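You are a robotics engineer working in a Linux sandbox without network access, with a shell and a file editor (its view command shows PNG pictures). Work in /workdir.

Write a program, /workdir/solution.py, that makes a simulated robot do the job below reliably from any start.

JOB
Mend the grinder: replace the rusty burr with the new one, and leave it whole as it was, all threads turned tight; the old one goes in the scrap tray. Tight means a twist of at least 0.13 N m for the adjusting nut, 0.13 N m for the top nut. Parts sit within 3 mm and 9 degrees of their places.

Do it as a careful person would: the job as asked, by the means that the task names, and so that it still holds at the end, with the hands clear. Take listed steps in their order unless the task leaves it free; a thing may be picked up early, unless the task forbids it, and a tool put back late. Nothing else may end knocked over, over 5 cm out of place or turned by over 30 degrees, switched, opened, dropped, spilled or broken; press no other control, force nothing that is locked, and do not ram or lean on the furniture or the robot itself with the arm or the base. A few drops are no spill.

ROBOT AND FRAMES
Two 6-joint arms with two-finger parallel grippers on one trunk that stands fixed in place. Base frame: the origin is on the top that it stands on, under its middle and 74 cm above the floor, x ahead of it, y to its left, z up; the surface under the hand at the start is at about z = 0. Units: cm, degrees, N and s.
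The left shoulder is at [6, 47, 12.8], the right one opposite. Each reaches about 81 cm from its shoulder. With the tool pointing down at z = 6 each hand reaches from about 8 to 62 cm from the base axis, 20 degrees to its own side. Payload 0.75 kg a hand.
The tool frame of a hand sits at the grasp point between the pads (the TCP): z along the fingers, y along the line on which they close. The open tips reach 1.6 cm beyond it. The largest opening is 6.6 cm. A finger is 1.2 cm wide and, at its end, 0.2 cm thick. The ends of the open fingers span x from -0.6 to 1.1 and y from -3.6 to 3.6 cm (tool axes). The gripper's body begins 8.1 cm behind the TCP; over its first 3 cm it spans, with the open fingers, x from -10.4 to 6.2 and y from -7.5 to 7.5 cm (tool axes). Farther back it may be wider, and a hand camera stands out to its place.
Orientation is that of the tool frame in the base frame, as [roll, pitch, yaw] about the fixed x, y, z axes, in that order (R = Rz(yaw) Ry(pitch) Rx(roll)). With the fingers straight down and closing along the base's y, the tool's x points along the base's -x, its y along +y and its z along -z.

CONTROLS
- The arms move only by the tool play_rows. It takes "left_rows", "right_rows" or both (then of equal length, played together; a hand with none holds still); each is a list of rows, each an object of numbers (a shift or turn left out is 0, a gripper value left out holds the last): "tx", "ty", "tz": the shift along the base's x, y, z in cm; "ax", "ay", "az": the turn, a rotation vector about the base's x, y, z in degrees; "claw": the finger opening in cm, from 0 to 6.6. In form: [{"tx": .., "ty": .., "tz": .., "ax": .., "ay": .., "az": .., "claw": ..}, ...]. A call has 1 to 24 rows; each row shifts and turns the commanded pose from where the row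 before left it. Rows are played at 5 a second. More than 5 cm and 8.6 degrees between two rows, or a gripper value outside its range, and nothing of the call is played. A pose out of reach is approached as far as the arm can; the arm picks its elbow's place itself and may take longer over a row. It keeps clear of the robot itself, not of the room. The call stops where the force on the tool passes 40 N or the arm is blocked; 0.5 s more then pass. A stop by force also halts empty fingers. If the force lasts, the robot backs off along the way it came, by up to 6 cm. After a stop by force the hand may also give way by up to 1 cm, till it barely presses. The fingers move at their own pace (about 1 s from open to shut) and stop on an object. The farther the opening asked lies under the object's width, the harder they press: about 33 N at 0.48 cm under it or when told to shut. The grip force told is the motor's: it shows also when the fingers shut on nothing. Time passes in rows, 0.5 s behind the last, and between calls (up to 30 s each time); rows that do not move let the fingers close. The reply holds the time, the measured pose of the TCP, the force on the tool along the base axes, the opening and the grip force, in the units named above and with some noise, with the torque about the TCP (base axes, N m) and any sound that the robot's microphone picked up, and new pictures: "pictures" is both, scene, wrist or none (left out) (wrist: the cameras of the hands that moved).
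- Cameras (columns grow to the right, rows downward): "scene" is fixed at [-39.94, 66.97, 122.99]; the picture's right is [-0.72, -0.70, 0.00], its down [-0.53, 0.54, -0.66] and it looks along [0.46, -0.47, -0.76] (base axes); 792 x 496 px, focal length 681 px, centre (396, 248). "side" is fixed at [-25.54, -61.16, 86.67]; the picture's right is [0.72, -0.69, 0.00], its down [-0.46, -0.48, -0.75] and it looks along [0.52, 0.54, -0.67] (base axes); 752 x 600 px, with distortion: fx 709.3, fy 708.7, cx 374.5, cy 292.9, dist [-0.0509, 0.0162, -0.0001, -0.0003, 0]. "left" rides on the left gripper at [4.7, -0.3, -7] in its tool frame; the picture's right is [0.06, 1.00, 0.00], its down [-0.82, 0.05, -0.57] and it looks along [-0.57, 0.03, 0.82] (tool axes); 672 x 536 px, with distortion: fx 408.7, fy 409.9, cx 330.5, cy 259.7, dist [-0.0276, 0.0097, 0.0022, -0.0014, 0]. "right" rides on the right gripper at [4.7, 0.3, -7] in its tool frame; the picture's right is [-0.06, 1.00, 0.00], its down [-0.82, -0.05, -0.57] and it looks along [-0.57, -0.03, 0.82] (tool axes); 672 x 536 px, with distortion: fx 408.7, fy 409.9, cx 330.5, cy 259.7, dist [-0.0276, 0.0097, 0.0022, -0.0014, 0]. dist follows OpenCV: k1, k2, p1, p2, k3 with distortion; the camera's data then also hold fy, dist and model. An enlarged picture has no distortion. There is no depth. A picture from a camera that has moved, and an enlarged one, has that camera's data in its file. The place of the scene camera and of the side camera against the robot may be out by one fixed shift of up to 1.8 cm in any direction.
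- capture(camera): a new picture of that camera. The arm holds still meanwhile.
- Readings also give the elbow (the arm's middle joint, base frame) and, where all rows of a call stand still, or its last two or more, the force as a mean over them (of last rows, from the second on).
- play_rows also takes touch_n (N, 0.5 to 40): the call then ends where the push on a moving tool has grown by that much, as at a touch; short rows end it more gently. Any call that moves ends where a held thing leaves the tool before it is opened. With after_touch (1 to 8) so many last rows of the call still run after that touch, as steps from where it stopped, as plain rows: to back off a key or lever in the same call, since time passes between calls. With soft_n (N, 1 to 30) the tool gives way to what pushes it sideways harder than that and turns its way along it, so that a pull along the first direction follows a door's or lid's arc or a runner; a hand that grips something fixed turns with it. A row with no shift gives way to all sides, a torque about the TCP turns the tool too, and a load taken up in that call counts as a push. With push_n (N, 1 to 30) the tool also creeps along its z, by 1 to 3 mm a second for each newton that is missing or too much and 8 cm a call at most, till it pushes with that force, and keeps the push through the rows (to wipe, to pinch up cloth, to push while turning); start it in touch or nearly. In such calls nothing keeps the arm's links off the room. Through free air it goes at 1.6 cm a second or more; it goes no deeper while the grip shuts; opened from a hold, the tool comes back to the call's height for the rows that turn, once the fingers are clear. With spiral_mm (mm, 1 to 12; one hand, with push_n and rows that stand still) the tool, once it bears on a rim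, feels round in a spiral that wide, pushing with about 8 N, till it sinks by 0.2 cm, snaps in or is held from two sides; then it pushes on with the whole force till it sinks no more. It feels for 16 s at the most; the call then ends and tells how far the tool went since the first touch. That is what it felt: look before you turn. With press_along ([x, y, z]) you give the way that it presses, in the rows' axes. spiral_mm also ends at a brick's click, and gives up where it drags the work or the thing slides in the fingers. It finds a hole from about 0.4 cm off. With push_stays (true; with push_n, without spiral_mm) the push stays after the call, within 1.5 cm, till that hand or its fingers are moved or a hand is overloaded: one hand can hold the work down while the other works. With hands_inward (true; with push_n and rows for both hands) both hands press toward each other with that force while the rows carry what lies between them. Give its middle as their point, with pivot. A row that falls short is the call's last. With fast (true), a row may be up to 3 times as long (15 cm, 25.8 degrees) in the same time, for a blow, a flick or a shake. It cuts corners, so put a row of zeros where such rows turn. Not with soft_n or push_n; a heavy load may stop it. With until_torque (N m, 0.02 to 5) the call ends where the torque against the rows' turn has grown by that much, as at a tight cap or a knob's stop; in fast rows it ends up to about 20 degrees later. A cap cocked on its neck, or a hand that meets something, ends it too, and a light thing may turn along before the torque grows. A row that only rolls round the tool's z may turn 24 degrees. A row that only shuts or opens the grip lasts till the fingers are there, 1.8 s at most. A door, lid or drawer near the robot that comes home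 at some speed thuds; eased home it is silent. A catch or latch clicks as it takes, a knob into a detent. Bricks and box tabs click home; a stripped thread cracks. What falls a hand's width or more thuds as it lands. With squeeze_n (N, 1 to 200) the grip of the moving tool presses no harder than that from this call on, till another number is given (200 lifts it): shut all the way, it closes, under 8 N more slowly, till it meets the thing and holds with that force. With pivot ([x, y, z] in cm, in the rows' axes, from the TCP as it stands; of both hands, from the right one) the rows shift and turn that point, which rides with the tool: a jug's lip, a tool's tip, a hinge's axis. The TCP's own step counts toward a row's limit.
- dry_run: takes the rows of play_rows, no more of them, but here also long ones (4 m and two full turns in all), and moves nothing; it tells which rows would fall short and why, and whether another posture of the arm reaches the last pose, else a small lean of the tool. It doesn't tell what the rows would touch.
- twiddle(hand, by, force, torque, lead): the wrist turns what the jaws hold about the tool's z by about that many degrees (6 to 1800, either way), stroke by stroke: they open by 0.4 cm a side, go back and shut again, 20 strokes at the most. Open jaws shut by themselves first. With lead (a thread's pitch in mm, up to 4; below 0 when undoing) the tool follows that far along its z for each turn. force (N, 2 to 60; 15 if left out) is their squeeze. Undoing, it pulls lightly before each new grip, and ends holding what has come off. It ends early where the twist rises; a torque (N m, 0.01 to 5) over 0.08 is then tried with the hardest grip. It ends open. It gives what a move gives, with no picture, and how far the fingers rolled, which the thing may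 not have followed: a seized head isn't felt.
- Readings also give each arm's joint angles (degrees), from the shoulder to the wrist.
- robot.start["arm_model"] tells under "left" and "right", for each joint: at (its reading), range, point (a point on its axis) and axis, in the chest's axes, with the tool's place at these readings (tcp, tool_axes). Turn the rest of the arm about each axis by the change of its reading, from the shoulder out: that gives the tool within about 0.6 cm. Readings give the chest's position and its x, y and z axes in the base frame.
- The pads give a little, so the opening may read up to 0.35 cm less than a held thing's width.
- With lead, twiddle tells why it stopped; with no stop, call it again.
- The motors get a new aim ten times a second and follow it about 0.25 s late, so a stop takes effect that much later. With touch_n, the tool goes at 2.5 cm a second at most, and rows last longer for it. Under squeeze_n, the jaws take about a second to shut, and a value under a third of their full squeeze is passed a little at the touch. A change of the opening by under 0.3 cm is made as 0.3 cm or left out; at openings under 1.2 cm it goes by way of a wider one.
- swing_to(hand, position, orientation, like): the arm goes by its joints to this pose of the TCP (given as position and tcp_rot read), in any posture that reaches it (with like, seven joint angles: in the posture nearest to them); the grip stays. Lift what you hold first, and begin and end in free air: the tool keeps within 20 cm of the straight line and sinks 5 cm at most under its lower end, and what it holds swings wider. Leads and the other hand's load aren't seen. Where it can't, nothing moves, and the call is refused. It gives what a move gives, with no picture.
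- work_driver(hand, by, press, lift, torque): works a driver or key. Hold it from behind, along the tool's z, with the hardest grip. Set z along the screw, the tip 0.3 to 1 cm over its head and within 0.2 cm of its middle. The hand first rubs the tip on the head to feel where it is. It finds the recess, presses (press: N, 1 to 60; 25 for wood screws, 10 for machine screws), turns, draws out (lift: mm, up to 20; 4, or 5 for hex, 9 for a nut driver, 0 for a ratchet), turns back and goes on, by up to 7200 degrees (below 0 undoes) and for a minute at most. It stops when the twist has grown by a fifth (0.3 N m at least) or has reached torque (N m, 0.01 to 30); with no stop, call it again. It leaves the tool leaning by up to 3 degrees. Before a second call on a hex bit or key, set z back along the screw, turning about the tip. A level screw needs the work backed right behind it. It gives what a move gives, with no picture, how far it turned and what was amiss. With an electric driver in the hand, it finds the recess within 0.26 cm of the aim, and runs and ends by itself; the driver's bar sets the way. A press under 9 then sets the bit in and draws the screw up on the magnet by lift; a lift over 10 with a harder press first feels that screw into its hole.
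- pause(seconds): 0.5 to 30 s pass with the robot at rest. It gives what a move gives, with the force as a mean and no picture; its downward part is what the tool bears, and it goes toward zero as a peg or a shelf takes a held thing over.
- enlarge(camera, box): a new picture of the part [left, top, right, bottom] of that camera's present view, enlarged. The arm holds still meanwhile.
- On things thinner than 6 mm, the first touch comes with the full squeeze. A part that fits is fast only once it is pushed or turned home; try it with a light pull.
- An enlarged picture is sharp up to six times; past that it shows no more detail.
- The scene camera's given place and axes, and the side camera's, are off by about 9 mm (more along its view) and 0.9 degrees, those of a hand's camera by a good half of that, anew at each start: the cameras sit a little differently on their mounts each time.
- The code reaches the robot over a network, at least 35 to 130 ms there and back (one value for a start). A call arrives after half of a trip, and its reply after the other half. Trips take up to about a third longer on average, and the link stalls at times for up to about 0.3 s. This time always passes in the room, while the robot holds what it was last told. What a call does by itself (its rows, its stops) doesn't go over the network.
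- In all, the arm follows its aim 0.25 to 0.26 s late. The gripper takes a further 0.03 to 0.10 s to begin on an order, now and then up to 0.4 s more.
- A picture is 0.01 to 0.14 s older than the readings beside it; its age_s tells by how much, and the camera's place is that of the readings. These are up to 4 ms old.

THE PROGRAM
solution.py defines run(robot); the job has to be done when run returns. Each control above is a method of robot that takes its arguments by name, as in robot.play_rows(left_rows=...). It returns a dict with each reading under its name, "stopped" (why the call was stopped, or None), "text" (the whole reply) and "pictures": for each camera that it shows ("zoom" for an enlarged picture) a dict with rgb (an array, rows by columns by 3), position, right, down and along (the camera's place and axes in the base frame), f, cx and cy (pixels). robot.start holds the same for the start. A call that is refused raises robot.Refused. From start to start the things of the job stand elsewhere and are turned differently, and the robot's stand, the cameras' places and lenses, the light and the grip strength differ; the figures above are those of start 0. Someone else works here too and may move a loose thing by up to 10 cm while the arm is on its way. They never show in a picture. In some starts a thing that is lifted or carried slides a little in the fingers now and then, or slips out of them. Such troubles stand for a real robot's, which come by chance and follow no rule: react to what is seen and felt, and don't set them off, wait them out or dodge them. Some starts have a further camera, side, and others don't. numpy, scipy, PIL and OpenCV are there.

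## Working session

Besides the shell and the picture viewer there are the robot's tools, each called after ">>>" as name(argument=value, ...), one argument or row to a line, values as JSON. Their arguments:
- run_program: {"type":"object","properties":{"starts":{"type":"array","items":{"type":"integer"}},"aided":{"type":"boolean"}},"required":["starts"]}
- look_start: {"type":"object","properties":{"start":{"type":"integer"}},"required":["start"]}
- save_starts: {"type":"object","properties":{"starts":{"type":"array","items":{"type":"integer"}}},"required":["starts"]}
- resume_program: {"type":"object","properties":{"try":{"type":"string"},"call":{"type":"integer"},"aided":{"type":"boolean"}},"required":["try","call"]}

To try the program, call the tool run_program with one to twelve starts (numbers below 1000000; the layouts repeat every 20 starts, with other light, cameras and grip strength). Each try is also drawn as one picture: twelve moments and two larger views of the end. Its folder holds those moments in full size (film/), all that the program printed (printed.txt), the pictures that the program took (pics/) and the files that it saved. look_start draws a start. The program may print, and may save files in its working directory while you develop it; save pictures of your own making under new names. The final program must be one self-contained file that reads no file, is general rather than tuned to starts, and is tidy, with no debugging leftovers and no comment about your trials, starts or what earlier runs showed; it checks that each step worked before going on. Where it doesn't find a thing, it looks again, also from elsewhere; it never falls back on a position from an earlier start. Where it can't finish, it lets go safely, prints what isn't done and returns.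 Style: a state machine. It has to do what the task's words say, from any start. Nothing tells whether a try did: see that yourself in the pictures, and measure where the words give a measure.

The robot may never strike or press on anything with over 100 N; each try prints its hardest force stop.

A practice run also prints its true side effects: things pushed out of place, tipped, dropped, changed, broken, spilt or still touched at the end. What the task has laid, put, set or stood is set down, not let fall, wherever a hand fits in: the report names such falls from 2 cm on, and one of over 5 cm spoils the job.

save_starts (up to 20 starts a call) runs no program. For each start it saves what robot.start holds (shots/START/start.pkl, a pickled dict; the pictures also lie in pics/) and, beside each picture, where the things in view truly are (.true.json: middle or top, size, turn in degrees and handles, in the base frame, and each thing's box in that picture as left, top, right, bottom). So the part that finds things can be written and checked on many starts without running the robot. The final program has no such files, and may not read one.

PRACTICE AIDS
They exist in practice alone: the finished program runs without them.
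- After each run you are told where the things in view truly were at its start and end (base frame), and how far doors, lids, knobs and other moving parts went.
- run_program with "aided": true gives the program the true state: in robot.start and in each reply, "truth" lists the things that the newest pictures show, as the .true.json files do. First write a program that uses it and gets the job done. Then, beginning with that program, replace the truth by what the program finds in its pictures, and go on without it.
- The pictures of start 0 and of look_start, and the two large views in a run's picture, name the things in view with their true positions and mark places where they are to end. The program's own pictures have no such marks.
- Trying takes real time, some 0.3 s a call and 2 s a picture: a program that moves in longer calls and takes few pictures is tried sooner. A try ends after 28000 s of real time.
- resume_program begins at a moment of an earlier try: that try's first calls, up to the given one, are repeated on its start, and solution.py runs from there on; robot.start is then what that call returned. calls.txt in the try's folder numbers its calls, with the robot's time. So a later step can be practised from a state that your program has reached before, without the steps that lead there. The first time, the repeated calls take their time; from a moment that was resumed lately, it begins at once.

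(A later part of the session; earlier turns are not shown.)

```bash
cd /workdir && cat src/f_scene.py src/g_plan.py
```

```text
# ---------------------------------------------------------------- what is where

MIDDLE, EXTENT = np.array([20.0, 0.0]), 55      # the part of the table that is mapped
CELLS, MAP = lattice(MIDDLE, EXTENT, 1), (2 * EXTENT + 1,) * 2
PATCH = np.ones((3, 3))                         # a cell and its neighbours
BETWEEN = 36                                    # how far from its middle the work between the two arms reaches
SIGHT = 45                                      # how far from a hand's camera the table is made out
LYING = spread(0.4, 0.4, 0.25, 0.5, 0.5, 10)    # how far a thing on the table may be from a guess of its pose


class Shot(namedtuple('Shot', 'arm q view front')):
    """A hand camera's picture with the arm's posture and what was in the hand."""

    @property
    def camera(self):
        return self.arm.forward(self.q + self.arm.offsets) @ self.arm.mount


class Scene:
    """What is known of the grinder, the loose things and the table, and how it is found out."""

    def __init__(self, arms):
        self.arms = arms
        self.calibration = Calibration(arms)
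        self.stack = {name: PARTS[name].seat for name in ['rusty burr', *UPPER_PARTS]}
        self.lying = {name: upright(*MIDDLE) for name in ('tray', 'burr')}
        self.missing = set(self.lying)
        self.rolls = {}     # for things that have strayed, and so may have fallen over: the angle at which they lie
        self.held = None
        self.room = None    # for each cell: how far it is from all that is not known to be bare table
        self.mishaps = []   # the poses in which a hand has met with trouble

    @property
    def grinder(self):
        return self.calibration.grinder

    @property
    def top(self):
        return [None, *self.stack][-1]

    @property
    def scrapped(self):
        """Whether the rusty burr lies in the tray."""
        burr, tray = self.lying.get('rusty burr'), self.lying['tray']
        return burr is not None and 'rusty burr' not in self.missing and np.abs((inv(tray) @ burr)[:2, 3]).max() < 4.5

    def on_shaft(self, z, yaw=0.0):
        return self.grinder @ upright(0, 0, z, yaw)

    def pose_of(self, name):
        return self.lying[name] @ rolled(name, self.rolls.get(name, 0))

    def front(self, arm):
        """What rides in front of the arm's camera."""
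        held = [] if arm.hold is None else [(PARTS[self.held].shape, inv(arm.mount) @ arm.hold)]
        return [*held, arm.hand()]

    def shoot(self, arm, box=None):
        return Shot(arm, arm.q, arm.look(box), self.front(arm))

    def shown(self, arm, tool, solids, pose):
        """How much of that body's outline the camera would show with the tool there."""
        return Outline(arm.lens, [(solids, inv(tool @ arm.mount) @ pose), *self.front(arm)], traced=[0]).weight.sum()

    def open_view(self, arm, tool, solids, pose):
        """The nearest tool pose beside the given one from which the held part leaves enough of that body in view."""
        ahead, left = heading(facing(tool)), heading(facing(tool) + 90)
        tools = [tool] + [shifted(tool, (*(y * left - 2 * ahead), 0)) for y in (5, -5, 8, -8, 11, -11)]
        shown = [self.shown(arm, T, solids, pose) for T in tools]
        enough = min(150, 0.85 * max(shown))
        order = sorted(range(len(tools)), key=lambda k: (-min(shown[k], enough), (k + 1) // 2, -arm.spare(tools[k])))
        return next(tools[k] for k in order if k == 0 or arm.allows(tools[k]))

    def bodies(self, *without):
        """The shapes and poses of all whose place is known."""
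        names = sorted(set(self.lying) - self.missing - set(without))
        loose = [(THINGS[name].shape, self.pose_of(name)) for name in names]
        return [*loose, (grinder_shape(self.stack), self.grinder)]

    def obstacles(self, *without):
        return columns(TRUNK + [solid for shape, pose in self.bodies(*without) for solid in placed(shape, pose)])

    # ---- the first survey

    def fit_mount(self, arm, shots):
        """Finds how the camera sits on the hand from the fingers, which alone stay dark in all its pictures."""
        view = copy(shots[0].view)
        view.rgb = np.max([shot.view.rgb for shot in shots], 0)
        fit = best(Fit(view, *arm.hand(), spread(0.5, 0.5, 0.6, 0.3, 0.3, 0.3), reach) for reach in (70, 40))
        if not sound(fit, 0.85):
            raise Trouble(f'the {arm.side} fingers are not to be made out')
        self.calibration.set_mount(arm, inv(fit.pose))

    def guess_grinder(self, views):
        """Places the grinder where most of the (view, camera) pairs show a red patch as large as its cover."""
        places = [place for view, camera in views for area, place in red_patches(view, camera, 11.5)
                  if 35 < area < 110 and np.abs(place - MIDDLE).max() < BETWEEN]
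        if not places:
            raise Trouble('the grinder is not in sight')
        groups = [[other for other in places if norm(other - place) < 6] for place in places]
        self.calibration.place_grinder(upright(*np.median(max(groups, key=len), 0)), 3)

    def calibrate(self, arm, first):
        """Takes a picture of the grinder at rest and learns the arm's errors from it."""
        shot = self.shoot(arm)
        fit = self.match(shot, grinder_shape(self.stack), 7, 48 if first else 18)
        if first:
            self.calibration.place_grinder(shot.camera @ fit.pose, 3)
        self.calibration.update(arm, fit)
        return shot

    def find_crank(self, shots):
        """Turns the grinder's frame by quarters till its x runs along the crank."""
        def evidence(yaw):
            total = 0
            for shot in shots:
                grinder = inv(shot.camera) @ self.grinder
                fit = Fit(shot.view, PARTS['crank'].shape, grinder @ upright(0, 0, self.stack['crank'], yaw),
                          spread(0.1, 0.1, 0.1, 1, 1, 2), 6, [(BODY, grinder)], shot.front)
                total += (fit.hit - 0.5).sum()
            return total

        self.calibration.state[-1] += max((0, 90, 180, 270), key=evidence)

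    # ---- the table

    def table(self, shot):
        """The cells that the picture shows beside all that is known, and their colours."""
        view, to_camera = shot.view, inv(shot.camera)
        seen = apply(to_camera, np.c_[CELLS, np.zeros(len(CELLS))])
        pixels = view.project(seen)
        near = norm(CELLS - shot.camera[:2, 3], axis=1) < SIGHT
        cells = np.flatnonzero(view.inside(pixels, 3) & (seen[:, 2] > 5) & near)
        known = [(shape, to_camera @ pose) for shape, pose in self.bodies()] + shot.front
        covered = cv2.dilate(Outline(view, known, traced=[]).layers, np.ones((13, 13)))
        cells = cells[covered[tuple(pixels[cells, ::-1].astype(int).T)] == 0]
        return cells, log_colour(view.sample(pixels[cells] + lattice((0, 0), 2, 2)[:, None]).mean(0))

    def chart(self, shots):
        """Takes the table to be bare as far as its yellow, in the mean of all pictures, goes on without a step."""
        total, count = np.zeros((2, len(CELLS)))
        for arm in self.arms:
            cells, colours = map(np.concatenate, zip(*[self.table(shot) for shot in shots if shot.arm is arm]))
            np.add.at(total, cells, light(colours) * off_table(colours)[:, 2])
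            np.add.at(count, cells, light(colours))
        yellow = np.where(count > 0, total / np.maximum(count, 1), 1).reshape(MAP)
        even = ndimage.binary_opening(ndimage.morphological_gradient(yellow, footprint=PATCH) < 0.03, PATCH)
        labels, number = ndimage.label(even)
        stretches = [labels == k + 1 for k in range(number)]
        table = [stretch for stretch in stretches if stretch.sum() > 300 and abs(yellow[stretch].mean()) < 0.035]
        if not table:
            raise Trouble('the bare table is not to be made out')
        self.measure_room(ndimage.binary_dilation(np.any(table, 0), PATCH).ravel())

    def measure_room(self, bare):
        """Works out the room from the bare cells and those that known things take up."""
        bare = bare | (cKDTree(self.obstacles(*self.rolls)[:, :2]).query(CELLS)[0] < 4)
        bare = ndimage.binary_closing(bare.reshape(MAP), PATCH)
        self.room = (ndimage.distance_transform_edt(bare) - ndimage.distance_transform_edt(~bare)).ravel()

    def room_at(self, points):
        cells = np.atleast_2d(points)[:, :2] - MIDDLE + EXTENT
        return ndimage.map_coordinates(self.room.reshape(MAP), cells.T[::-1], order=1, mode='nearest')

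    def bar(self, place):
        self.measure_room((self.room > 0) & (norm(CELLS - place, axis=1) > 4))

    # ---- the grinder

    def match(self, shot, solids, reach, swing):
        """Fits the grinder where it is expected or, failing that, within that reach and swing of there."""
        pose, covariance = self.calibration.predict(shot.arm)
        covariance = 4 * covariance + spread(0.1, 0.1, 0.1, 0.3, 0.3, 0.5)
        fits = [Fit(shot.view, solids, pose, covariance, 12, before=shot.front)]
        if not sound(best(fits, 60), 0.75):
            yaws = yaw_of(self.grinder) + np.arange(-swing, swing + 1, 6)
            poses = sweep(shot.view, shot.camera, solids, self.grinder[:3, 3], reach, yaws, shot.front)
            fits += [Fit(shot.view, solids, inv(shot.camera) @ pose, spread(1, 1, 1, 4, 4, 4), 18, before=shot.front)
                     for pose in poses[:4]]
        fit = best(fits, 60)
        if not sound(fit, 0.6):
            raise Trouble('the grinder is not where it was')
        return fit

    def sight(self, arm, unsure=None, afresh=False):
        """Looks at the grinder and, if enough of it is in view, corrects its place against the arm."""
        shot, solids = self.shoot(arm), grinder_shape(self.stack, unsure)
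        if self.shown(arm, arm.pose, solids, self.grinder) > 80:
            fit = self.match(shot, solids, *((12, 36) if afresh else (3, 12)))
            change = twist_of(inv(self.grinder) @ shot.camera @ fit.pose)
            self.calibration.loosen(0.03 + 0.5 * norm(change[:2]), 0.1 + 0.5 * abs(change[5]))
            self.calibration.update(arm, fit)
        return shot

    def gauge(self, arm):
        """Looks at the grinder and measures how high its top part sits. False if the part is not on the shaft."""
        name, part = self.top, PARTS[self.top]
        shot = self.sight(arm, unsure=name)
        grinder = inv(shot.camera) @ self.grinder
        below = grinder_shape({other: z for other, z in self.stack.items() if other != name})

        def fit_at(z, yaw=0):
            return Fit(shot.view, part.shape, grinder @ upright(0, 0, z, yaw) @ frame(turn=(0, part.droop, 0)),
                       spread(0.05, 0.05, 0.3, 2, 3, 6), 8 + part.droop,
                       [(below, grinder)], [(shaft_above(z + part.height), grinder), *shot.front])

        fits = [fit_at(self.stack[name], yaw) for yaw in {0, part.drag}]
        if not sound(best(fits), 0.7):
            fits += map(fit_at, np.arange(part.seat, CLEAR, 0.4))
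        fit = best(fits)
        if sound(fit, 0.5):
            self.stack[name] = (inv(grinder) @ fit.pose)[2, 3]
        return sound(fit, 0.5)

    def rise(self, arm, most):
        """How far the grinder has come off the table with a hand that has risen by the most."""
        shot = self.shoot(arm)
        pose, covariance = self.calibration.predict(arm)
        covariance = 4 * covariance + spread(0.2, 0.2, 0.3, 1, 1, 1)
        fit = best((Fit(shot.view, grinder_shape(self.stack), pose @ upright(0, 0, z), covariance, 10,
                        before=shot.front) for z in (0, most / 2, most)), least=80)
        return (inv(pose) @ fit.pose)[2, 3] if sound(fit, 0.6) else 0.0

    # ---- loose things

    def vacant(self, name, place):
        """Whether the part can lie there. One that has not strayed may have hidden the table from the survey."""
        others = [pose[:2, 3] for other, pose in self.lying.items() if other not in (name, 'tray', *self.missing)]
        return self.room_at(place)[0] > (1 if name in self.rolls else -3) and all(norm(place - p) > 2 for p in others)

    def spot(self, name, shot, reach, support, around=None):
        """Takes the thing to lie where the picture shows it, within reach of its last place or another.

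        Gives the support for that, or 0 if there is less than asked."""
        thing, last = THINGS[name], self.lying[name]
        size, centre = radius_of(thing.shape), last[:3, 3] if around is None else around
        front = shot.front + [(grinder_shape(self.stack), inv(shot.camera) @ self.grinder)] * (name in self.missing)
        fits = {}
        for roll in [0, *thing.rolls * (name in self.rolls)]:
            stance, period = rolled(name, roll), 360 if roll % 180 else thing.period
            axes = np.kron(np.eye(2), stance[:3, :3])
            yaws = yaw_of(last) + np.arange(-period / 2, period / 2 + 1, min(22.5, 70 / size))
            poses = [pose for pose in sweep(shot.view, shot.camera, thing.shape, centre, reach, yaws, front, stance)
                     if name == 'tray' or self.vacant(name, pose[:2, 3])]
            for pose in [last @ stance] * (name not in self.missing) + poses[:4]:
                fit = Fit(shot.view, thing.shape, inv(shot.camera) @ pose, axes.T @ LYING @ axes, 10, before=front)
                fits[fit] = roll
        shown = 0.75 * (around is not None)
        fit = best((fit for fit in fits if fit.tint > 0.22 and fit.shown > shown), least=min(10 * size, 45))
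        if not sound(fit, support):
            return 0
        self.lying[name] = levelled(shot.camera @ fit.pose @ inv(rolled(name, fits[fit])))
        self.missing.discard(name)
        if name in self.rolls:
            self.rolls[name] = fits[fit]
        self.measure_room(self.room > 0)
        return fit.support

    def blots(self, shot):
        """The places where something small and unknown shows amid bare table."""
        cells, colours = self.table(shot)
        bare = (self.room[cells] > 2) & (norm(CELLS[cells], axis=1) > 8)
        odd, off = np.zeros(MAP, np.uint8), off_table(colours[bare])
        odd.flat[cells[bare]] = (norm(off[:, 1:], axis=1) > 0.06) | (np.abs(off[:, 0]) > 0.3)
        _, _, sizes, middles = cv2.connectedComponentsWithStats(odd)
        return [middle + MIDDLE - EXTENT for middle, area in zip(middles, sizes[:, cv2.CC_STAT_AREA]) if 2 < area < 250]

    def seek(self, arm, name):
        """Looks for a missing thing all over the picture; for one that has strayed, closely at blots and the tray."""
        shot, reach = self.shoot(arm), max(radius_of(THINGS[name].shape) + 1.5, 4)
        if name not in self.rolls:
            return self.spot(name, shot, BETWEEN, THINGS[name].sure)
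        last, tray = self.lying[name][:2, 3], self.lying['tray'][:2, 3]
        places = self.blots(shot) + [tray] * bool(norm(tray - last) < 15)
        for place in sorted(places, key=lambda place: norm(place - last))[:8]:
            seen = apply(inv(shot.camera), (*place, 0))
            if shot.view.inside(shot.view.project(seen)):
                close = self.shoot(arm, shot.view.box_round(seen, 12 * shot.view.f / seen[2]))
                if self.spot(name, close, reach, 0.62, (*place, 0)):
                    return True
        return False

    def locate(self, arm, name):
        """Finds a thing on the table under the hand. False if it lies so differently that plans have to change."""
        shot, last = self.shoot(arm), self.pose_of(name)
        if not (self.spot(name, shot, 2, 0.42 if self.rolls.get(name) else 0.58) or self.spot(name, shot, 12, 0.72)):
            self.lose(name, last)
            raise Trouble(f'the {name} is not where it was')
        change = twist_of(inv(last) @ self.pose_of(name))
        return norm(change[:3]) < 1.5 and norm(change[3:]) < 15

    def measure_hold(self, arm, closely=False):
        """Measures how the part sits in the fingers."""
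        part = PARTS[self.held]
        if not arm.grips(part.width):
            raise Trouble(f'the {self.held} is not held as it should be')
        if crosswise(arm.hold):
            return
        view, axes = arm.look(), np.kron(np.eye(2), arm.hold[:3, :3])
        prior = axes.T @ spread(0.3, 0.3, 0.3, 1.5, 4, 4) @ axes

        def fit_after(x=0.0, z=0.0, tilt=0.0):
            slide = frame(PADS + (x, 0, z), (0, tilt, 0)) @ frame(-PADS)
            return Fit(view, part.shape, inv(arm.mount) @ slide @ arm.hold, prior, 14, before=[arm.hand()])

        fit = best([fit_after()])
        if not sound(fit, 0.75):
            slid = best(fit_after(x, z, tilt) for x in (0, -0.5, 0.5) for z in (0, 0.5) for tilt in (0, -12, 12))
            fit = slid if fit is None or sound(slid, fit.support + 0.15) else fit
        if sound(fit, 0.5) and closely:
            view = arm.look(view.box_round(apply(fit.pose, (0, 0, 0.7 * part.height)), view.size[1] / 5))
            prior = inv(inv(prior) + 0.3 * fit.information)
            fit = best([Fit(view, part.shape, fit.pose, prior, 8, before=[arm.hand()])])
        if sound(fit, 0.5):
            arm.hold = arm.mount @ fit.pose

    def forget(self, name):
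        for record in (self.stack, self.lying, self.rolls):
            record.pop(name, None)
        self.missing.discard(name)

    def take(self, arm, name, pose):
        self.held, arm.hold = name, inv(arm.pose) @ pose
        self.forget(name)

    def put_on(self, name, z):
        self.forget(name)
        self.stack[name] = z

    def lose(self, name, pose):
        """The part has to be looked for, below that pose first."""
        self.forget(name)
        self.lying[name] = upright(*pose[:2, 3], 0, yaw_of(pose))
        self.missing.add(name)
        self.rolls[name] = 0

    def let_go(self, arm):
        """The name and the pose of the part that leaves the hand."""
        name, pose = self.held, arm.pose @ arm.hold
        self.held = arm.hold = None
        return name, pose


# ---------------------------------------------------------------- choosing grips and places

SPARE_OPENING = 1.4     # how much wider than a part the fingers stand on their way round it
DETOUR = 6.0            # the awkwardness that is worth handing a part to the other arm
LEANS = (42, -30)       # the farthest that the hand leans close over the table: camera down, and camera up


class Planner:
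    """Weighs the ways to hold, fit and put down one part by how awkward they are for an arm."""

    def __init__(self, scene, name):
        self.scene, self.name, self.part = scene, name, PARTS[name]
        self.obstacles = scene.obstacles(name, *['tray'] * (name == 'rusty burr'))

    def strain(self, arm, tool, on_table=True):
        """Infinite where the pose is out of reach or the hand would strike something."""
        if not arm.reaches(tool):
            return np.inf
        balls = arm.balls(tool, self.part.width + SPARE_OPENING)
        overhang, height = balls[:, 3] - self.scene.room_at(balls), balls[:, 2] - balls[:, 3]
        cost = (arm.attitude(tool)[2] / 160) ** 2 + tilt_of(tool) / 6 + 0.2 * max(0, 4 - arm.spare(tool))
        cost += 0.25 * np.clip(overhang[height < TRAVEL] + 2, 0, 6).max(initial=0) ** 2
        if not on_table:
            return cost
        if np.any((overhang > height / 3)[:-FOREARM_BALLS]):
            return np.inf
        cost += 4 * sum(norm(twist_of(inv(tool) @ pose)) < 25 for pose in self.scene.mishaps)
        apart = balls[:, None, :3] - self.obstacles
        apart[..., 2] = np.maximum(apart[..., 2], 0)
        clearance = (norm(apart, axis=2).min(1) - balls[:, 3]).min()
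        return cost + max(0, 2.5 - clearance) ** 2 if clearance > 0.3 else np.inf

    def holds(self):
        """Poses of the part in the hand, each with its drawback. The crank's arm is best kept in view."""
        leans = (0, 4, 8, 12, -6, -12) if self.part.tips > 1 else (0, 4)
        faces = np.arange(-45, 46, 15) if self.part.period == 360 else np.arange(0, 360, 15)
        for face in faces:
            for lean in leans:
                tool = pointing_down((0, 0, self.part.tips + TIPS - PADS[2]), face, lean) @ frame(-PADS)
                yield inv(tool), abs(face) / 40 * (self.part.period == 360)

    def righting_holds(self, roll):
        """Holds on a part that has fallen over. The farther the hand leans to take it, the more it can tip it up."""
        for face in (90, -90):
            for taking, leaving in (LEANS, LEANS[::-1]):
                for share in (1, 0.7, 0.35, 0, -0.4):
                    lean = np.copysign(roll, leaving) + share * taking
                    yield inv(pointing_down(self.part.handle, face, lean) @ frame(-PADS)), abs(lean - leaving) / 3

    def along_shaft(self, arm, hold, yaw):
        tools = [self.scene.on_shaft(z, yaw) @ inv(hold) for z in (CLEAR, self.part.seat)]
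        return max(self.strain(arm, tool, False) for tool in tools) if arm.reaches(tools[0]) else np.inf

    def goal(self, arm, hold):
        """The cost and the yaw of the best way to bring the held part to where it is to end, turned as it was."""
        if crosswise(hold):
            return np.inf, 0
        if self.name == 'rusty burr':
            middle = self.scene.lying['tray'][:2, 3]
            return min((self.strain(arm, upright(*middle, TRAY_FLOOR, yaw) @ inv(hold)), yaw)
                       for yaw in range(0, 360, 30))
        turned = 1.5 * (self.name in ('collar', 'cover'))
        return min((self.along_shaft(arm, hold, yaw) + turned * (yaw != 0), yaw)
                   for yaw in range(0, 360, self.part.period or 30))

    def lift_off(self, arm):
        """The best hold for taking the part off the shaft."""
        options = [(self.along_shaft(arm, hold, 0) + drawback, hold) for hold, drawback in self.holds()]
        options = sorted((option for option in options if option[0] < np.inf), key=lambda option: option[0])
        if not options:
            raise Trouble(f'the {self.name} is out of reach')
        if self.name == 'rusty burr':
            options = [(cost + min(self.goal(arm, hold)[0], DETOUR), hold) for cost, hold in options[:30]]
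        return min(options, key=lambda option: option[0])[1]

    def pick_ups(self, arms, detour):
        """Arms and holds for taking the part from the table, best first."""
        options, pose, roll = [], self.scene.pose_of(self.name), self.scene.rolls.get(self.name)
        for arm in arms:
            for hold, drawback in self.righting_holds(roll) if roll else self.holds():
                cost = self.strain(arm, pose @ inv(hold)) + drawback
                options += [(cost + min(self.goal(arm, hold)[0], detour), arm, hold)] if cost < np.inf else []
        return [(arm, hold) for cost, arm, hold in sorted(options, key=lambda option: option[0]) if cost < np.inf]

    def parkings(self, arm, partner=None):
        """Poses on bare table for the held part, best first. Those that both arms reach are kept for handing over."""
        spots = lattice(MIDDLE, BETWEEN + 4, 2)
        spots = spots[(spots[:, 0] > 0) & (self.scene.room_at(spots) > 3)]
        stretch = np.max([norm(spots - each.shoulder[:2], axis=1) for each in (arm, partner or arm)], 0)
        remoteness = 0.06 * np.abs(stretch - 33) + 0.02 * norm(spots - self.scene.grinder[:2, 3], axis=1)
        if not partner:
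            remoteness += 1.5 * np.all([norm(spots - each.shoulder[:2], axis=1) < 60 for each in self.scene.arms], 0)
        stance = np.eye(4)
        if crosswise(arm.hold):
            tipped = [pointing_down((0, 0, 0), 0, lean) @ arm.hold for lean in LEANS]
            stance = grounded(self.part.shape, max(tipped, key=lambda pose: pose[2, 2]))
        others, foot = cKDTree(self.scene.obstacles()[:, :2]), columns(self.part.shape)
        upright_holds = [hold for hold, _ in self.holds() if tilt_of(hold) < 1][::2]
        options = []
        for k in np.argsort(remoteness):
            if len(options) > 8 and remoteness[k] > min(cost for cost, _ in options):
                break
            here = []
            for yaw in range(0, 360, 45):
                pose = upright(*spots[k], 0, yaw) @ stance
                taken = apply(pose, foot)
                gap = min(others.query(taken[:, :2])[0].min(), self.scene.room_at(taken).min())
                if gap > 3:
                    here.append((0.3 * max(0, 7 - gap) + self.strain(arm, pose @ inv(arm.hold)), pose))
            cost, pose = min(here, key=lambda option: option[0], default=(np.inf, None))
            if partner and cost < np.inf:
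                cost += min(self.strain(partner, upright(*pose[:2, 3], 0, yaw_of(pose)) @ inv(hold))
                            for hold in upright_holds)
            options += [(cost + remoteness[k], pose)] if cost < np.inf else []
        return [pose for _, pose in sorted(options, key=lambda option: option[0])]
```

```bash
cd /workdir && cat src/c_vision.py src/e_calib.py; ls runs
```

```text
# ---------------------------------------------------------------- outline tracking

def log_colour(rgb):
    """Brightness and two hue channels; shading and colour cast only add to them."""
    r, g, b = np.moveaxis(np.log(np.asarray(rgb, np.float32) + 10), -1, 0)
    return np.stack([(r + g + b) / 4, 1.6 * (r - g), 1.1 * (g - b)], -1)


class View:
    """An undistorted picture with its pinhole camera and the camera's pose as read."""

    def __init__(self, picture):
        rgb = np.ascontiguousarray(picture['rgb'])
        self.size = np.array(rgb.shape[1::-1])
        self.f = picture['f']
        self.centre = np.array([picture['cx'], picture['cy']]) - 0.5
        if 'dist' in picture:
            ideal = np.array([[self.f, 0, self.centre[0]], [0, self.f, self.centre[1]], [0, 0, 1]])
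            real = ideal.copy()
            real[1, 1] = picture['fy']
            maps = cv2.initUndistortRectifyMap(real, np.array(picture['dist'], float), None, ideal,
                                               rgb.shape[1::-1], cv2.CV_32FC1)
            rgb = cv2.remap(rgb, *maps, cv2.INTER_CUBIC, borderMode=cv2.BORDER_REPLICATE)
        self.rgb = rgb.astype(np.float32)
        u, _, v = np.linalg.svd(np.c_[picture['right'], picture['down'], picture['along']])
        self.read = np.eye(4)
        self.read[:3, :3] = u @ v
        self.read[:3, 3] = picture['position']
        self.levels = {}

    def project(self, points):
        """Pixels of points given in the camera's frame."""
        return self.f * points[..., :2] / np.maximum(points[..., 2:], 0.3) + self.centre

    def inside(self, pixels, margin=0):
        return np.all((pixels >= margin) & (pixels <= self.size - 1 - margin), -1)

    def sample(self, pixels):
        p = pixels.astype(np.float32)
        return cv2.remap(self.rgb, p[..., 0], p[..., 1], cv2.INTER_LINEAR, borderMode=cv2.BORDER_REPLICATE)

    def box_round(self, point, half):
        """A box of the picture's shape, half as high as that, round a point given in the camera's frame."""
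        half = self.size * min(half / self.size[1], 0.5)
        middle = np.clip(self.project(point), half, self.size - half)
        return [int(edge) for edge in (*(middle - half), *(middle + half))]

    def on_level(self, camera, pixels, z):
        """Where the rays through the pixels meet the level z, for that camera pose."""
        p = np.asarray(pixels, float)
        rays = np.concatenate([(p - self.centre) / self.f, np.ones_like(p[..., :1])], -1) @ camera[:3, :3].T
        return camera[:3, 3] + rays * (z - camera[2, 3]) / np.minimum(rays[..., 2:], -1e-3)

    def reduced(self, scale):
        """At that scale: the colours, less the cast that the table shows, and the edges across eight directions."""
        if scale not in self.levels:
            small = cv2.resize(self.rgb, None, fx=scale, fy=scale, interpolation=cv2.INTER_AREA)
            colour = cv2.GaussianBlur(log_colour(small).astype(np.float32), (0, 0), 0.9)
            down, right = np.gradient(colour, axis=(0, 1))
            total = np.hypot(norm(down, axis=2), norm(right, axis=2)) + 1e-6
            slopes = [norm(c * right + s * down, axis=2) for c, s in map(heading, np.arange(8) * 22.5)]
            edges = [cv2.dilate(d / (d + 0.02) * (d / total) ** 6, np.ones((2, 2))) for d in slopes]
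            casts = np.r_[(colour - log_colour(PAINT['table'])).reshape(-1, 3), np.zeros((1, 3))]
            cast = np.median(casts[norm(casts * (0.5, 1, 1), axis=1) < 0.3], 0)
            self.levels = {scale: (colour - cast, np.array(edges, np.float32))}
        return self.levels[scale]


def back_to_front(shape, pose):
    """The solids of a body with that pose in the camera. Its level faces do not show from the side."""
    elevation = -pose[:3, 2] @ pose[:3, 3] / norm(pose[:3, 3])
    shown = [solid for solid in shape if np.ptp(solid.points[:, 2]) or not -0.2 < elevation < 0.5]
    return shown if elevation > 0 else shown[::-1]


class Outline:
    """Points on the visible outlines of bodies, each given as (solids, pose in the camera), back to front."""

    def __init__(self, view, bodies, traced=None, spacing=5.0):
        solids = [(b, solid) for b, body in enumerate(bodies) for solid in back_to_front(*body)]
        layers = np.zeros(view.size[::-1], np.uint8)
        samples = []
        for k, (b, solid) in enumerate(solids):
            seen = apply(bodies[b][1], solid.points)
            pixels = view.project(seen)
            hull = cv2.convexHull(pixels.astype(np.float32), returnPoints=False)[:, 0]
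            cv2.fillConvexPoly(layers, np.round(pixels[hull] * 8).astype(np.int32), k + 1, shift=3)
            if not solid.weight or (traced is not None and b not in traced):
                continue
            after = np.roll(hull, -1)
            along = pixels[after] - pixels[hull]
            length = norm(along, axis=1) + 1e-9
            ends = np.cumsum(length)
            arc = np.arange(spacing / 2, ends[-1], spacing)
            e = np.searchsorted(ends, arc)
            i, j, t = hull[e], after[e], 1 - (ends[e] - arc) / length[e]
            at = pixels[i] + t[:, None] * along[e]
            t = t * seen[i, 2] / (t * seen[i, 2] + (1 - t) * seen[j, 2])
            points = solid.points[i] + t[:, None] * (solid.points[j] - solid.points[i])
            normal = np.c_[along[e, 1], -along[e, 0]] / length[e, None]
            samples.append(np.c_[np.full(len(e), k), points, at, normal, i, j, t][view.inside(at, 5)])
        rows = np.concatenate(samples) if samples else np.zeros((0, 11))
        own, at, normal = rows[:, 0].astype(int) + 1, rows[:, 4:6], rows[:, 6:8]

        def layer(offset):
            p = np.clip(np.round(at + offset * normal).astype(int), 0, view.size - 1)
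            return layers[p[:, 1], p[:, 0]]

        paints = log_colour([PAINT['table']] + [PAINT[s.paint] for _, s in solids])
        step = paints[layer(2.5)] - paints[own]
        crease = np.array([False] + [s.crease for _, s in solids])[own]
        keep = (layer(-1.5) <= own) & (layer(-3.5) <= own) & (layer(2.5) < own) & (layer(4) < own)
        keep &= crease | (norm(step, axis=1) > 0.05)
        own, rows = own[keep] - 1, rows[keep]
        self.view, self.layers, self.solids, self.rows = view, layers, solids, rows
        self.points, self.pixels, self.normal, self.step = rows[:, 1:4], rows[:, 4:6], rows[:, 6:8], step[keep]
        self.body = np.array([b for b, _ in solids])[own]
        self.weight = np.array([s.weight for _, s in solids], float)[own]
        self.paint = np.array([s.paint for _, s in solids])[own]

    def search(self, reach):
        """Offset along its normal of the likeliest colour edge for each point, and the edge's quality (0 to 1)."""
        count = len(self.pixels)
        if not count:
            return np.zeros(0), np.zeros(0)
        offsets = np.arange(-reach - 3, reach + 3.01, 0.5)
        line = self.pixels[:, None] + offsets[None, :, None] * self.normal[:, None]
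        tangent = self.normal[:, None, ::-1] * [1, -1]
        profile = np.mean([self.view.sample(line + s * tangent) for s in (-2, -1, 0, 1, 2)], 0)
        slope = ndimage.gaussian_filter1d(profile, 1.8, axis=1, order=1) * 2
        change = ndimage.gaussian_filter1d(log_colour(profile), 1.8, axis=1, order=1) * 2
        strength = norm(change, axis=2)
        size = norm(self.step, axis=1)
        agree = np.einsum('nkc,nc->nk', change, self.step) / (strength * size[:, None] + 1e-6)
        trust = np.clip(size / 0.7, 0, 1)[:, None]
        strength *= 1 - trust + trust * np.clip(0.25 + agree, 0, 1)
        strength *= self.view.inside(line, 1)
        score = np.sqrt(strength) * np.exp(-0.5 * (offsets / (1.2 * reach)) ** 2)
        peak = np.zeros(score.shape, bool)
        peak[:, 6:-6] = (strength[:, 6:-6] >= strength[:, 5:-7]) & (strength[:, 6:-6] > strength[:, 7:-5])
        best = np.clip(np.argmax(score * peak, 1), 6, len(offsets) - 7)
        n = np.arange(count)
        quality = np.clip((strength[n, best] - 0.012) / 0.04, 0, 1) * peak[n, best]
        window = best[:, None] + np.arange(-4, 5)
        ridge = np.einsum('nkc,nc->nk', slope[n[:, None], window], slope[n, best])
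        top = 1 + np.argmax(ridge[:, 1:-1], 1)
        a, b, c = (ridge[n, top + d] for d in (-1, 0, 1))
        fine = np.clip(0.5 * (a - c) / np.minimum(a - 2 * b + c, -1e-6), -1, 1)
        return offsets[best + top - 4] + 0.5 * fine, quality


class Fit:
    """A body's pose in the camera, fitted to edges about a guess with that covariance in the body's axes."""

    def __init__(self, view, solids, guess, covariance, reach, behind=(), before=()):
        prior = inv(covariance)
        self.view, self.solids, self.pose, self.support = view, solids, guess, 0.0
        self.outline, self.hit = None, np.zeros(0, bool)
        self.information = np.zeros((6, 6))
        state = np.zeros(6)
        reaches = [reach]
        while reaches[-1] > 3:
            reaches.append(max(3, reaches[-1] * 0.6))
        for reach in reaches + [2.5]:
            outline = Outline(view, [*behind, (solids, self.pose), *before], traced=[len(behind)])
            if len(outline.pixels) < 8:
                return
            offset, quality = outline.search(reach)
            target = outline.pixels + offset[:, None] * outline.normal

            def misfit(x):
                seen = view.project(apply(guess @ frame(x[:3], x[3:]), outline.points))
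                return np.sum((seen - target) * outline.normal, 1)

            slopes = jacobian(misfit, state)
            noise = max(1.5, reach / 2)
            for scale in np.array([0.6, 0.4, 0.3, 0.25, 0.2]) * reach:
                miss = misfit(state)
                weight = outline.weight * quality / (1 + (miss / scale) ** 2) / noise ** 2
                information = slopes.T @ (weight[:, None] * slopes)
                state = state - np.linalg.solve(information + prior, slopes.T @ (weight * miss) + prior @ state)
            self.pose = guess @ frame(state[:3], state[3:])
        self.outline, self.information = outline, information
        self.hit = (np.abs(misfit(state)) < 1.0 + view.f / 1000) & (quality > 0.2)
        self.support = float(np.average(self.hit, weights=outline.weight))

    @property
    def shown(self):
        """The share of the outline that nothing hides."""
        return len(self.hit) / (len(Outline(self.view, [(self.solids, self.pose)]).pixels) + 1)

    @property
    def tint(self):
        """How much of the hue of its paints the picture has inside the hindmost body: about 1, or about 0."""
        if self.outline is None:
            return 0.0
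        paints = [PAINT[solid.paint] for body, solid in self.outline.solids if body == 0]
        layers, table = self.outline.layers, log_colour(PAINT['table'])
        inside = (layers > 0) & (layers <= len(paints))
        seen = (log_colour(self.view.rgb[inside]) - table)[:, 1:]
        due = (log_colour(paints) - table)[layers[inside] - 1, 1:]
        return np.sum(seen * due + 0.025) / (np.sum(due * due + 0.025) + 1e-6)


def likeness(colour, paint):
    """From 0 for the table's colour to 1 for the paint's."""
    away, off = (norm((colour - log_colour(PAINT[name])) * (0.5, 1, 1), axis=-1) for name in ('table', paint))
    return away / (away + off + 0.05)


def sweep(view, camera, solids, centre, reach, yaws, before, stance=np.eye(4)):
    """The likeliest poses for solids in that stance within reach of the centre, best first, from a grid search."""
    to_camera, size = inv(camera), radius_of(solids)
    middle = (0, 0, np.mean([solid.points[:, 2].mean() for solid in placed(solids, stance)]))
    covered = Outline(view, before, traced=[]).layers > 0
    tile = reach / (2 * int(reach / (0.4 * abs(camera[2, 3] - centre[2] - middle[2])) + 0.5) + 1)
    tiles = []
    for anchor in lattice(centre[:2], reach - tile, 2 * tile):
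        seen = apply(to_camera, np.r_[anchor, centre[2]] + middle)
        if 3 < seen[2] < 65 and view.inside(view.project(seen), -10):
            tiles.append((2.0 ** -max(0, int(np.log2(size / 30 * view.f / seen[2]))), seen[2], anchor))
    found = []
    for scale, depth, anchor in sorted(tiles, key=lambda t: t[0]):
        colour, edges = view.reduced(scale)
        step = 2 * depth / (view.f * scale)
        shifts = lattice((0, 0), tile, step)
        for yaw in yaws:
            pose = upright(*anchor, centre[2], yaw) @ stance
            outline = Outline(view, [(solids, to_camera @ pose)], spacing=3 / scale)
            if len(outline.pixels) < 12:
                continue
            pixels = view.project(apply(to_camera @ pose, outline.points) + (shifts @ to_camera[:3, :2].T)[:, None])
            column, row = np.moveaxis(np.clip(pixels, 0, view.size - 1).astype(int), -1, 0)
            weight = outline.weight * (view.inside(pixels) & ~covered[row, column])
            limit = np.array(colour.shape[1::-1]) - 1
            on, within = (np.clip((pixels + 0.5) * scale - d * outline.normal, 0, limit).astype(int) for d in (0, 2))
            direction = np.round(np.degrees(np.arctan2(*outline.normal.T[::-1])) / 22.5).astype(int) % 8
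            score = edges[direction, on[..., 1], on[..., 0]]
            for paint in np.unique(outline.paint):
                own = outline.paint == paint
                score[:, own] += likeness(colour[within[:, own, 1], within[:, own, 0]], paint)
            score = (score * weight).sum(1) / np.maximum(weight.sum(1), 0.6 * outline.weight.sum())
            found.append((score.max(), shifted(pose, (*shifts[score.argmax()], 0))))
    poses = []
    for _, pose in sorted(found, key=lambda f: -f[0]):
        if all(norm(apply(pose, (size, 0, 0)) - apply(other, (size, 0, 0))) > size / 3 for other in poses):
            poses.append(pose)
    return poses


def light(colours):
    return likeness(colours, 'black') < 0.35


def off_table(colours):
    """How these colours differ from that of the table, which most of the light ones show."""
    return colours - np.median([log_colour(PAINT['table']), *colours[light(colours)]], 0)


def red_patches(view, camera, level):
    """The area and the middle of each red patch, taken to lie on that level."""
    colour = log_colour(cv2.GaussianBlur(view.rgb, (0, 0), 1.5))
    mask = (colour[..., 1] / 1.6 - colour[..., 2] / 1.1 > 0.3).astype(np.uint8)
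    count, labels = cv2.connectedComponents(cv2.morphologyEx(mask, cv2.MORPH_OPEN, np.ones((3, 3))))
    patches = []
    for label in range(1, count):
        hull = cv2.convexHull(np.argwhere(labels == label)[:, ::-1].astype(np.float32))[:, 0]
        patch = cv2.moments(view.on_level(camera, hull, level)[:, :2].astype(np.float32))
        patches += [(patch['m00'], np.array([patch['m10'], patch['m01']]) / patch['m00'])] if patch['m00'] > 1 else []
    return patches


def best(fits, least=8):
    """The best supported of the fits that rest on enough outline points, or None."""
    return max((fit for fit in fits if len(fit.hit) >= least), key=lambda fit: fit.support, default=None)


def sound(fit, support):
    return fit is not None and fit.support >= support


# ---------------------------------------------------------------- calibration

class Calibration:
    """Kalman filter over both arms' joint offsets and camera mounts and the grinder's place."""

    def __init__(self, arms):
        self.arms = arms
        self.mounts = [arm.mount for arm in arms]
        self.state = np.zeros(27)
        self.covariance = spread(*[1.2, 1.5, 2, 3, 2.5, 4, 0.05, 0.05, 0.06, 0.15, 0.15, 0.15] * 2, 2, 2, 10)
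        self.postures = [arm.q for arm in arms]

    @property
    def grinder(self):
        return upright(*self.state[24:26], 0, self.state[26])

    def place_grinder(self, pose, sigma):
        self.state[24:] = *pose[:2, 3], yaw_of(pose)
        self.covariance[24:], self.covariance[:, 24:] = 0, 0
        self.loosen(sigma, 4 * sigma)

    def loosen(self, shift, turn):
        """The grinder may have been moved by about that much."""
        self.covariance[24:, 24:] += spread(shift, shift, turn)

    def set_mount(self, arm, mount):
        self.mounts[self.arms.index(arm)] = arm.mount = mount

    def camera(self, arm, state):
        k = self.arms.index(arm)
        own = state[12 * k:12 * k + 12]
        return arm.forward(arm.q + own[:6]) @ self.mounts[k] @ frame(own[6:9], own[9:])

    def expected(self, arm, state):
        return inv(self.camera(arm, state)) @ upright(*state[24:26], 0, state[26])

    def predict(self, arm):
        """The grinder's pose in the arm's camera, and its covariance."""
        k = self.arms.index(arm)
        travel = np.minimum(np.abs(arm.q - self.postures[k]) / 30, 1)
        self.covariance[12 * k:12 * k + 6, 12 * k:12 * k + 6] += np.diag(0.03 ** 2 + 0.08 ** 2 * travel)
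        self.postures[k] = arm.q
        pose = self.expected(arm, self.state)
        slopes = jacobian(lambda x: twist_of(inv(pose) @ self.expected(arm, x)), self.state)
        return pose, slopes @ self.covariance @ slopes.T

    def update(self, arm, fit):
        weight = inv(np.eye(6) + fit.information @ spread(0.01, 0.01, 0.02, 0.05, 0.05, 0.1)) @ fit.information
        prior, state = inv(self.covariance), self.state.copy()

        def misfit(x):
            return twist_of(inv(fit.pose) @ self.expected(arm, x))

        for _ in range(2):
            slopes = jacobian(misfit, state)
            normal = prior + slopes.T @ weight @ slopes
            state -= np.linalg.solve(normal, prior @ (state - self.state) + slopes.T @ weight @ misfit(state))
        self.state, self.covariance = state, inv(normal)
        for k, each in enumerate(self.arms):
            own = state[12 * k:12 * k + 12]
            each.offsets, each.mount = own[:6], self.mounts[k] @ frame(own[6:9], own[9:])


002_start13
003_start3
004_start3
004_start5
005_start3
006_start3
006_start5
007_start3
008_start3
009_start3
010_start3
011_start3
012_start3
013_start3
014_start3
015_start3
016_start3
017_start3
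018_start3
019_start3
020_start3
021_start0
021_start1
021_start13
021_start14
021_start4
021_start6
021_start8
021_start9
022_start10
022_start13
022_start2
022_start3
023_start0
023_start1
023_start13
023_start14
023_start4
023_start7
023_start8
023_start9
024_start101
024_start104
024_start107
024_start108
024_start109
024_start113
025_start105
025_start106
025_start111
025_start112
025_start115
025_start116
026_start202
026_start203
026_start205
026_start206
026_start210
026_start211
026_start212
026_start215
026_start216
026_start217
026_start218
026_start219
```

```bash
cd /workdir && grep -n "Trouble\|TROUBLE\|trouble" runs/026_start*/log.txt | cut -c1-200; ls runs/026_start210 | head; ls runs/026_start210/pics | wc -l; cat dev/trace.py | head -120
```

```text
runs/026_start203/log.txt:197: 392  474 -- park left Trouble('something is in the way of the adjusting nut') grinder [ 27.45  11.51 256.53] T[[27.2, 11.2] z0.0 y-105.0 t0] 
runs/026_start203/log.txt:400: 994 1026 -- screw_on left Trouble('the grinder is not where it was') grinder [ 27.22  11.29 255.06] T[[27.1, 11.1] z0.0 y-107.0 t0] 
runs/026_start205/log.txt:368: 983  946 -- fit_on left Trouble('the burr does not go down the shaft') grinder [ 21.93  11.43 257.13] T[[21.7, 11.5] z0.0 y-103.0 t0] 
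runs/026_start210/log.txt:139: 257  304 -- park left Trouble('the left arm did not get through (stopped in row 1 (left hand): the held thing left the tool; the commanded pose is now the measured one)'
runs/026_start210/log.txt:215: 428  489 -- unscrew left Trouble('the left arm did not get through (stopped in row 7 (left hand): the held thing left the tool; the commanded pose is now the measured on
runs/026_start210/log.txt:303: 637  665 -- lift_off left Trouble('the left arm did not get through (stopped in row 1 (left hand): the held thing left the tool; the commanded pose is now the measured o
runs/026_start210/log.txt:556:1553 1401 -- fit_on left Trouble('the collar does not go down the shaft') grinder [ 29.94   5.36 252.18] T[[29.9, 5.3] z0.0 y-108.0 t0] 
runs/026_start210/log.txt:639:1740 1576 -- screw_on left Trouble('the left arm did not get through (stopped in row 5 (left hand): the torque grew by the amount asked; the commanded pose is now the mea
runs/026_start211/log.txt:327: 759  825 -- pick_up left Trouble('the adjusting nut is not where it was') grinder [ 25.04   8.16 241.88] T[[24.8, 8.2] z0.0 y-118.0 t0] 
runs/026_start212/log.txt:321: 746  761 -- pick_up left Trouble('the fingers do not get round the adjusting nut') grinder [ 16.5   12.62 286.56] T[[16.8, 12.5] z0.0 y-73.0 t0] 
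runs/026_start212/log.txt:506:1364 1272 -- fit_on left Trouble('the left arm did not get through (stopped in row 6 (left hand): the held thing left the tool; the commanded pose is now the measured one
runs/026_start216/log.txt:361: 859  892 -- screw_on left Trouble('the left arm did not get through (stopped in row 5 (left hand): the torque grew by the amount asked; the commanded pose is now the mea
calls.txt
film
film.png
log.pkl
log.txt
pics
printed.txt
solution.py
488
# ---- dev tracing (not part of the final program)
import sys as _sys
np.set_printoptions(precision=2,suppress=True,linewidth=250)
_N={'cover':'hopper cover','collar':'locking collar','crank':'grinder crank','tray':'boxmill scrap'}
class _T: job=None; fits=[]; f=None; pic=0
def _truth(name):
    for _,_,_,r in _T.job.robot.log[::-1]:
        if r.get('truth'):
            for t in r['truth']:
                if t['name']==_N.get(name,name): return 'T[%s z%s y%s t%s]'%(t.get('centre',t.get('top'))[:2],t.get('foot_top_z',[0])[0],t['yaw'],t.get('tilt'))
            return 'T[unseen]'
    return ''
def _log(*a):
    print('%4d %4.0f'%(_T.job.robot.n,_T.job.arm.reply['time']),*a,file=_T.f,flush=True)
_best=best
def best(fits,least=8):
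    f=_best(fits,least); _T.fits.append(f); return f
def _sup(k): return ' '.join('%.2f/%d'%(f.support,len(f.hit)) if f else '-' for f in _T.fits[k:])
def _wrap(cls,name,before,after):
    f=getattr(cls,name)
    def g(self,*a,**k):
        del _T.fits[:-40]; mark=object(); n0=_T.job.robot.n; b=before(self,*a,**k); keep=_T.fits; _T.fits=[]; r='RAISED'
        try: r=f(self,*a,**k); return r
        finally: _log(after(self,r,b,n0,*a,**k),_sup(0)); _T.fits=keep
    setattr(cls,name,g)
_no=lambda *a,**k:None
def _pz(T): return '%s y%.0f t%.1f'%(T[:3,3],yaw_of(T),tilt_of(T))
def _forces(arm,n0,key='_wrist_force',i=2,fmt='%.0f'): return ' '.join(fmt%r[arm.side+key][i] for n,_,_,r in _T.job.robot.log[n0+1:] if arm.side+key in r)
for _n in 'survey search inspect unscrew lift_off fit_on screw_on park scrap pick_up recover take_stock give_up'.split():
    def _b(s,n=_n): _log('==',n,s.scene.held or (s.due if n=='pick_up' else s.scene.top)); return s.scene.held
    _wrap(Job,_n,_b,lambda s,r,b,n0,n=_n:'-- %s %s %s grinder %s %s'%(n,s.arm.side,repr(_sys.exc_info()[1]) if r=='RAISED' else '',s.scene.calibration.state[24:],_truth('grinder')))
_wrap(Arm,'creep',_no,lambda s,r,b,n0,t,*a,**k:'  creep %s to %.2f miss %s Fz %s Fxy %s'%(r,apply(s.pose,s.point)[2],s.miss(t),_forces(s,n0),s.force[:2]))
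_wrap(Arm,'settle',_no,lambda s,r,b,n0,t,*a,**k:'  settle n%d miss %s'%(_T.job.robot.n-n0,s.miss(t)))
_wrap(Arm,'allows',_no,lambda s,r,b,n0,t:'  allows %s %s'%(r,t[:3,3]))
_wrap(Job,'close',_no,lambda s,r,b,n0,name:'  close w%.2f g%.0f F%s roll %.0f'%(s.arm.opening,s.arm.reply[s.arm.side+'_grip_force'],s.arm.force,s.arm.roll))
_wrap(Job,'tighten',_no,lambda s,r,b,n0,idle:'  tighten %s idle %.2f Mz %s'%(r,idle,_forces(s.arm,n0,'_moment',2,'%.2f')))
_wrap(Scene,'sight',lambda s,a,**k:inv(a.camera)@s.on_shaft(17),lambda s,r,b,n0,a,**k:'  sight d%s'%twist_of(inv(b)@inv(a.camera)@s.on_shaft(17)))
_wrap(Scene,'calibrate',_no,lambda s,r,b,n0,a,first:'  cal %s %s %s'%(a.side,a.offsets,s.calibration.state[24:]))
_wrap(Scene,'fit_mount',_no,lambda s,r,b,n0,a,sh:'  mount')
_wrap(Scene,'gauge',_no,lambda s,r,b,n0,a:'  gauge %s %s %.2f %s'%(s.top,r,s.stack[s.top],_truth(s.top)))
_wrap(Scene,'rise',_no,lambda s,r,b,n0,a,m:'  rise %s %s %s'%(r if r=='RAISED' else round(r,2),_truth('grinder'),_truth(s.held)))
_wrap(Scene,'spot',lambda s,n,*a:s.lying[n],lambda s,r,b,n0,n,sh,reach,sup,*a:'  spot %s r%d %s roll %s %s d%s %s'%(n,reach,r,s.rolls.get(n),_pz(s.lying[n]),twist_of(inv(b)@s.lying[n])[[0,1,2,5]],_truth(n)))
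_wrap(Scene,'measure_hold',lambda s,a,**k:a.hold,lambda s,r,b,n0,a,**k:'  hold%s d%s on %s %s'%('!'*len(k),twist_of(inv(b)@a.hold),_pz(inv(s.grinder)@a.pose@a.hold),_truth(s.held)))
def run(robot):
    _T.f=open('log.txt','w'); _T.job=Job(Rec(robot)); _T.job.run()
```

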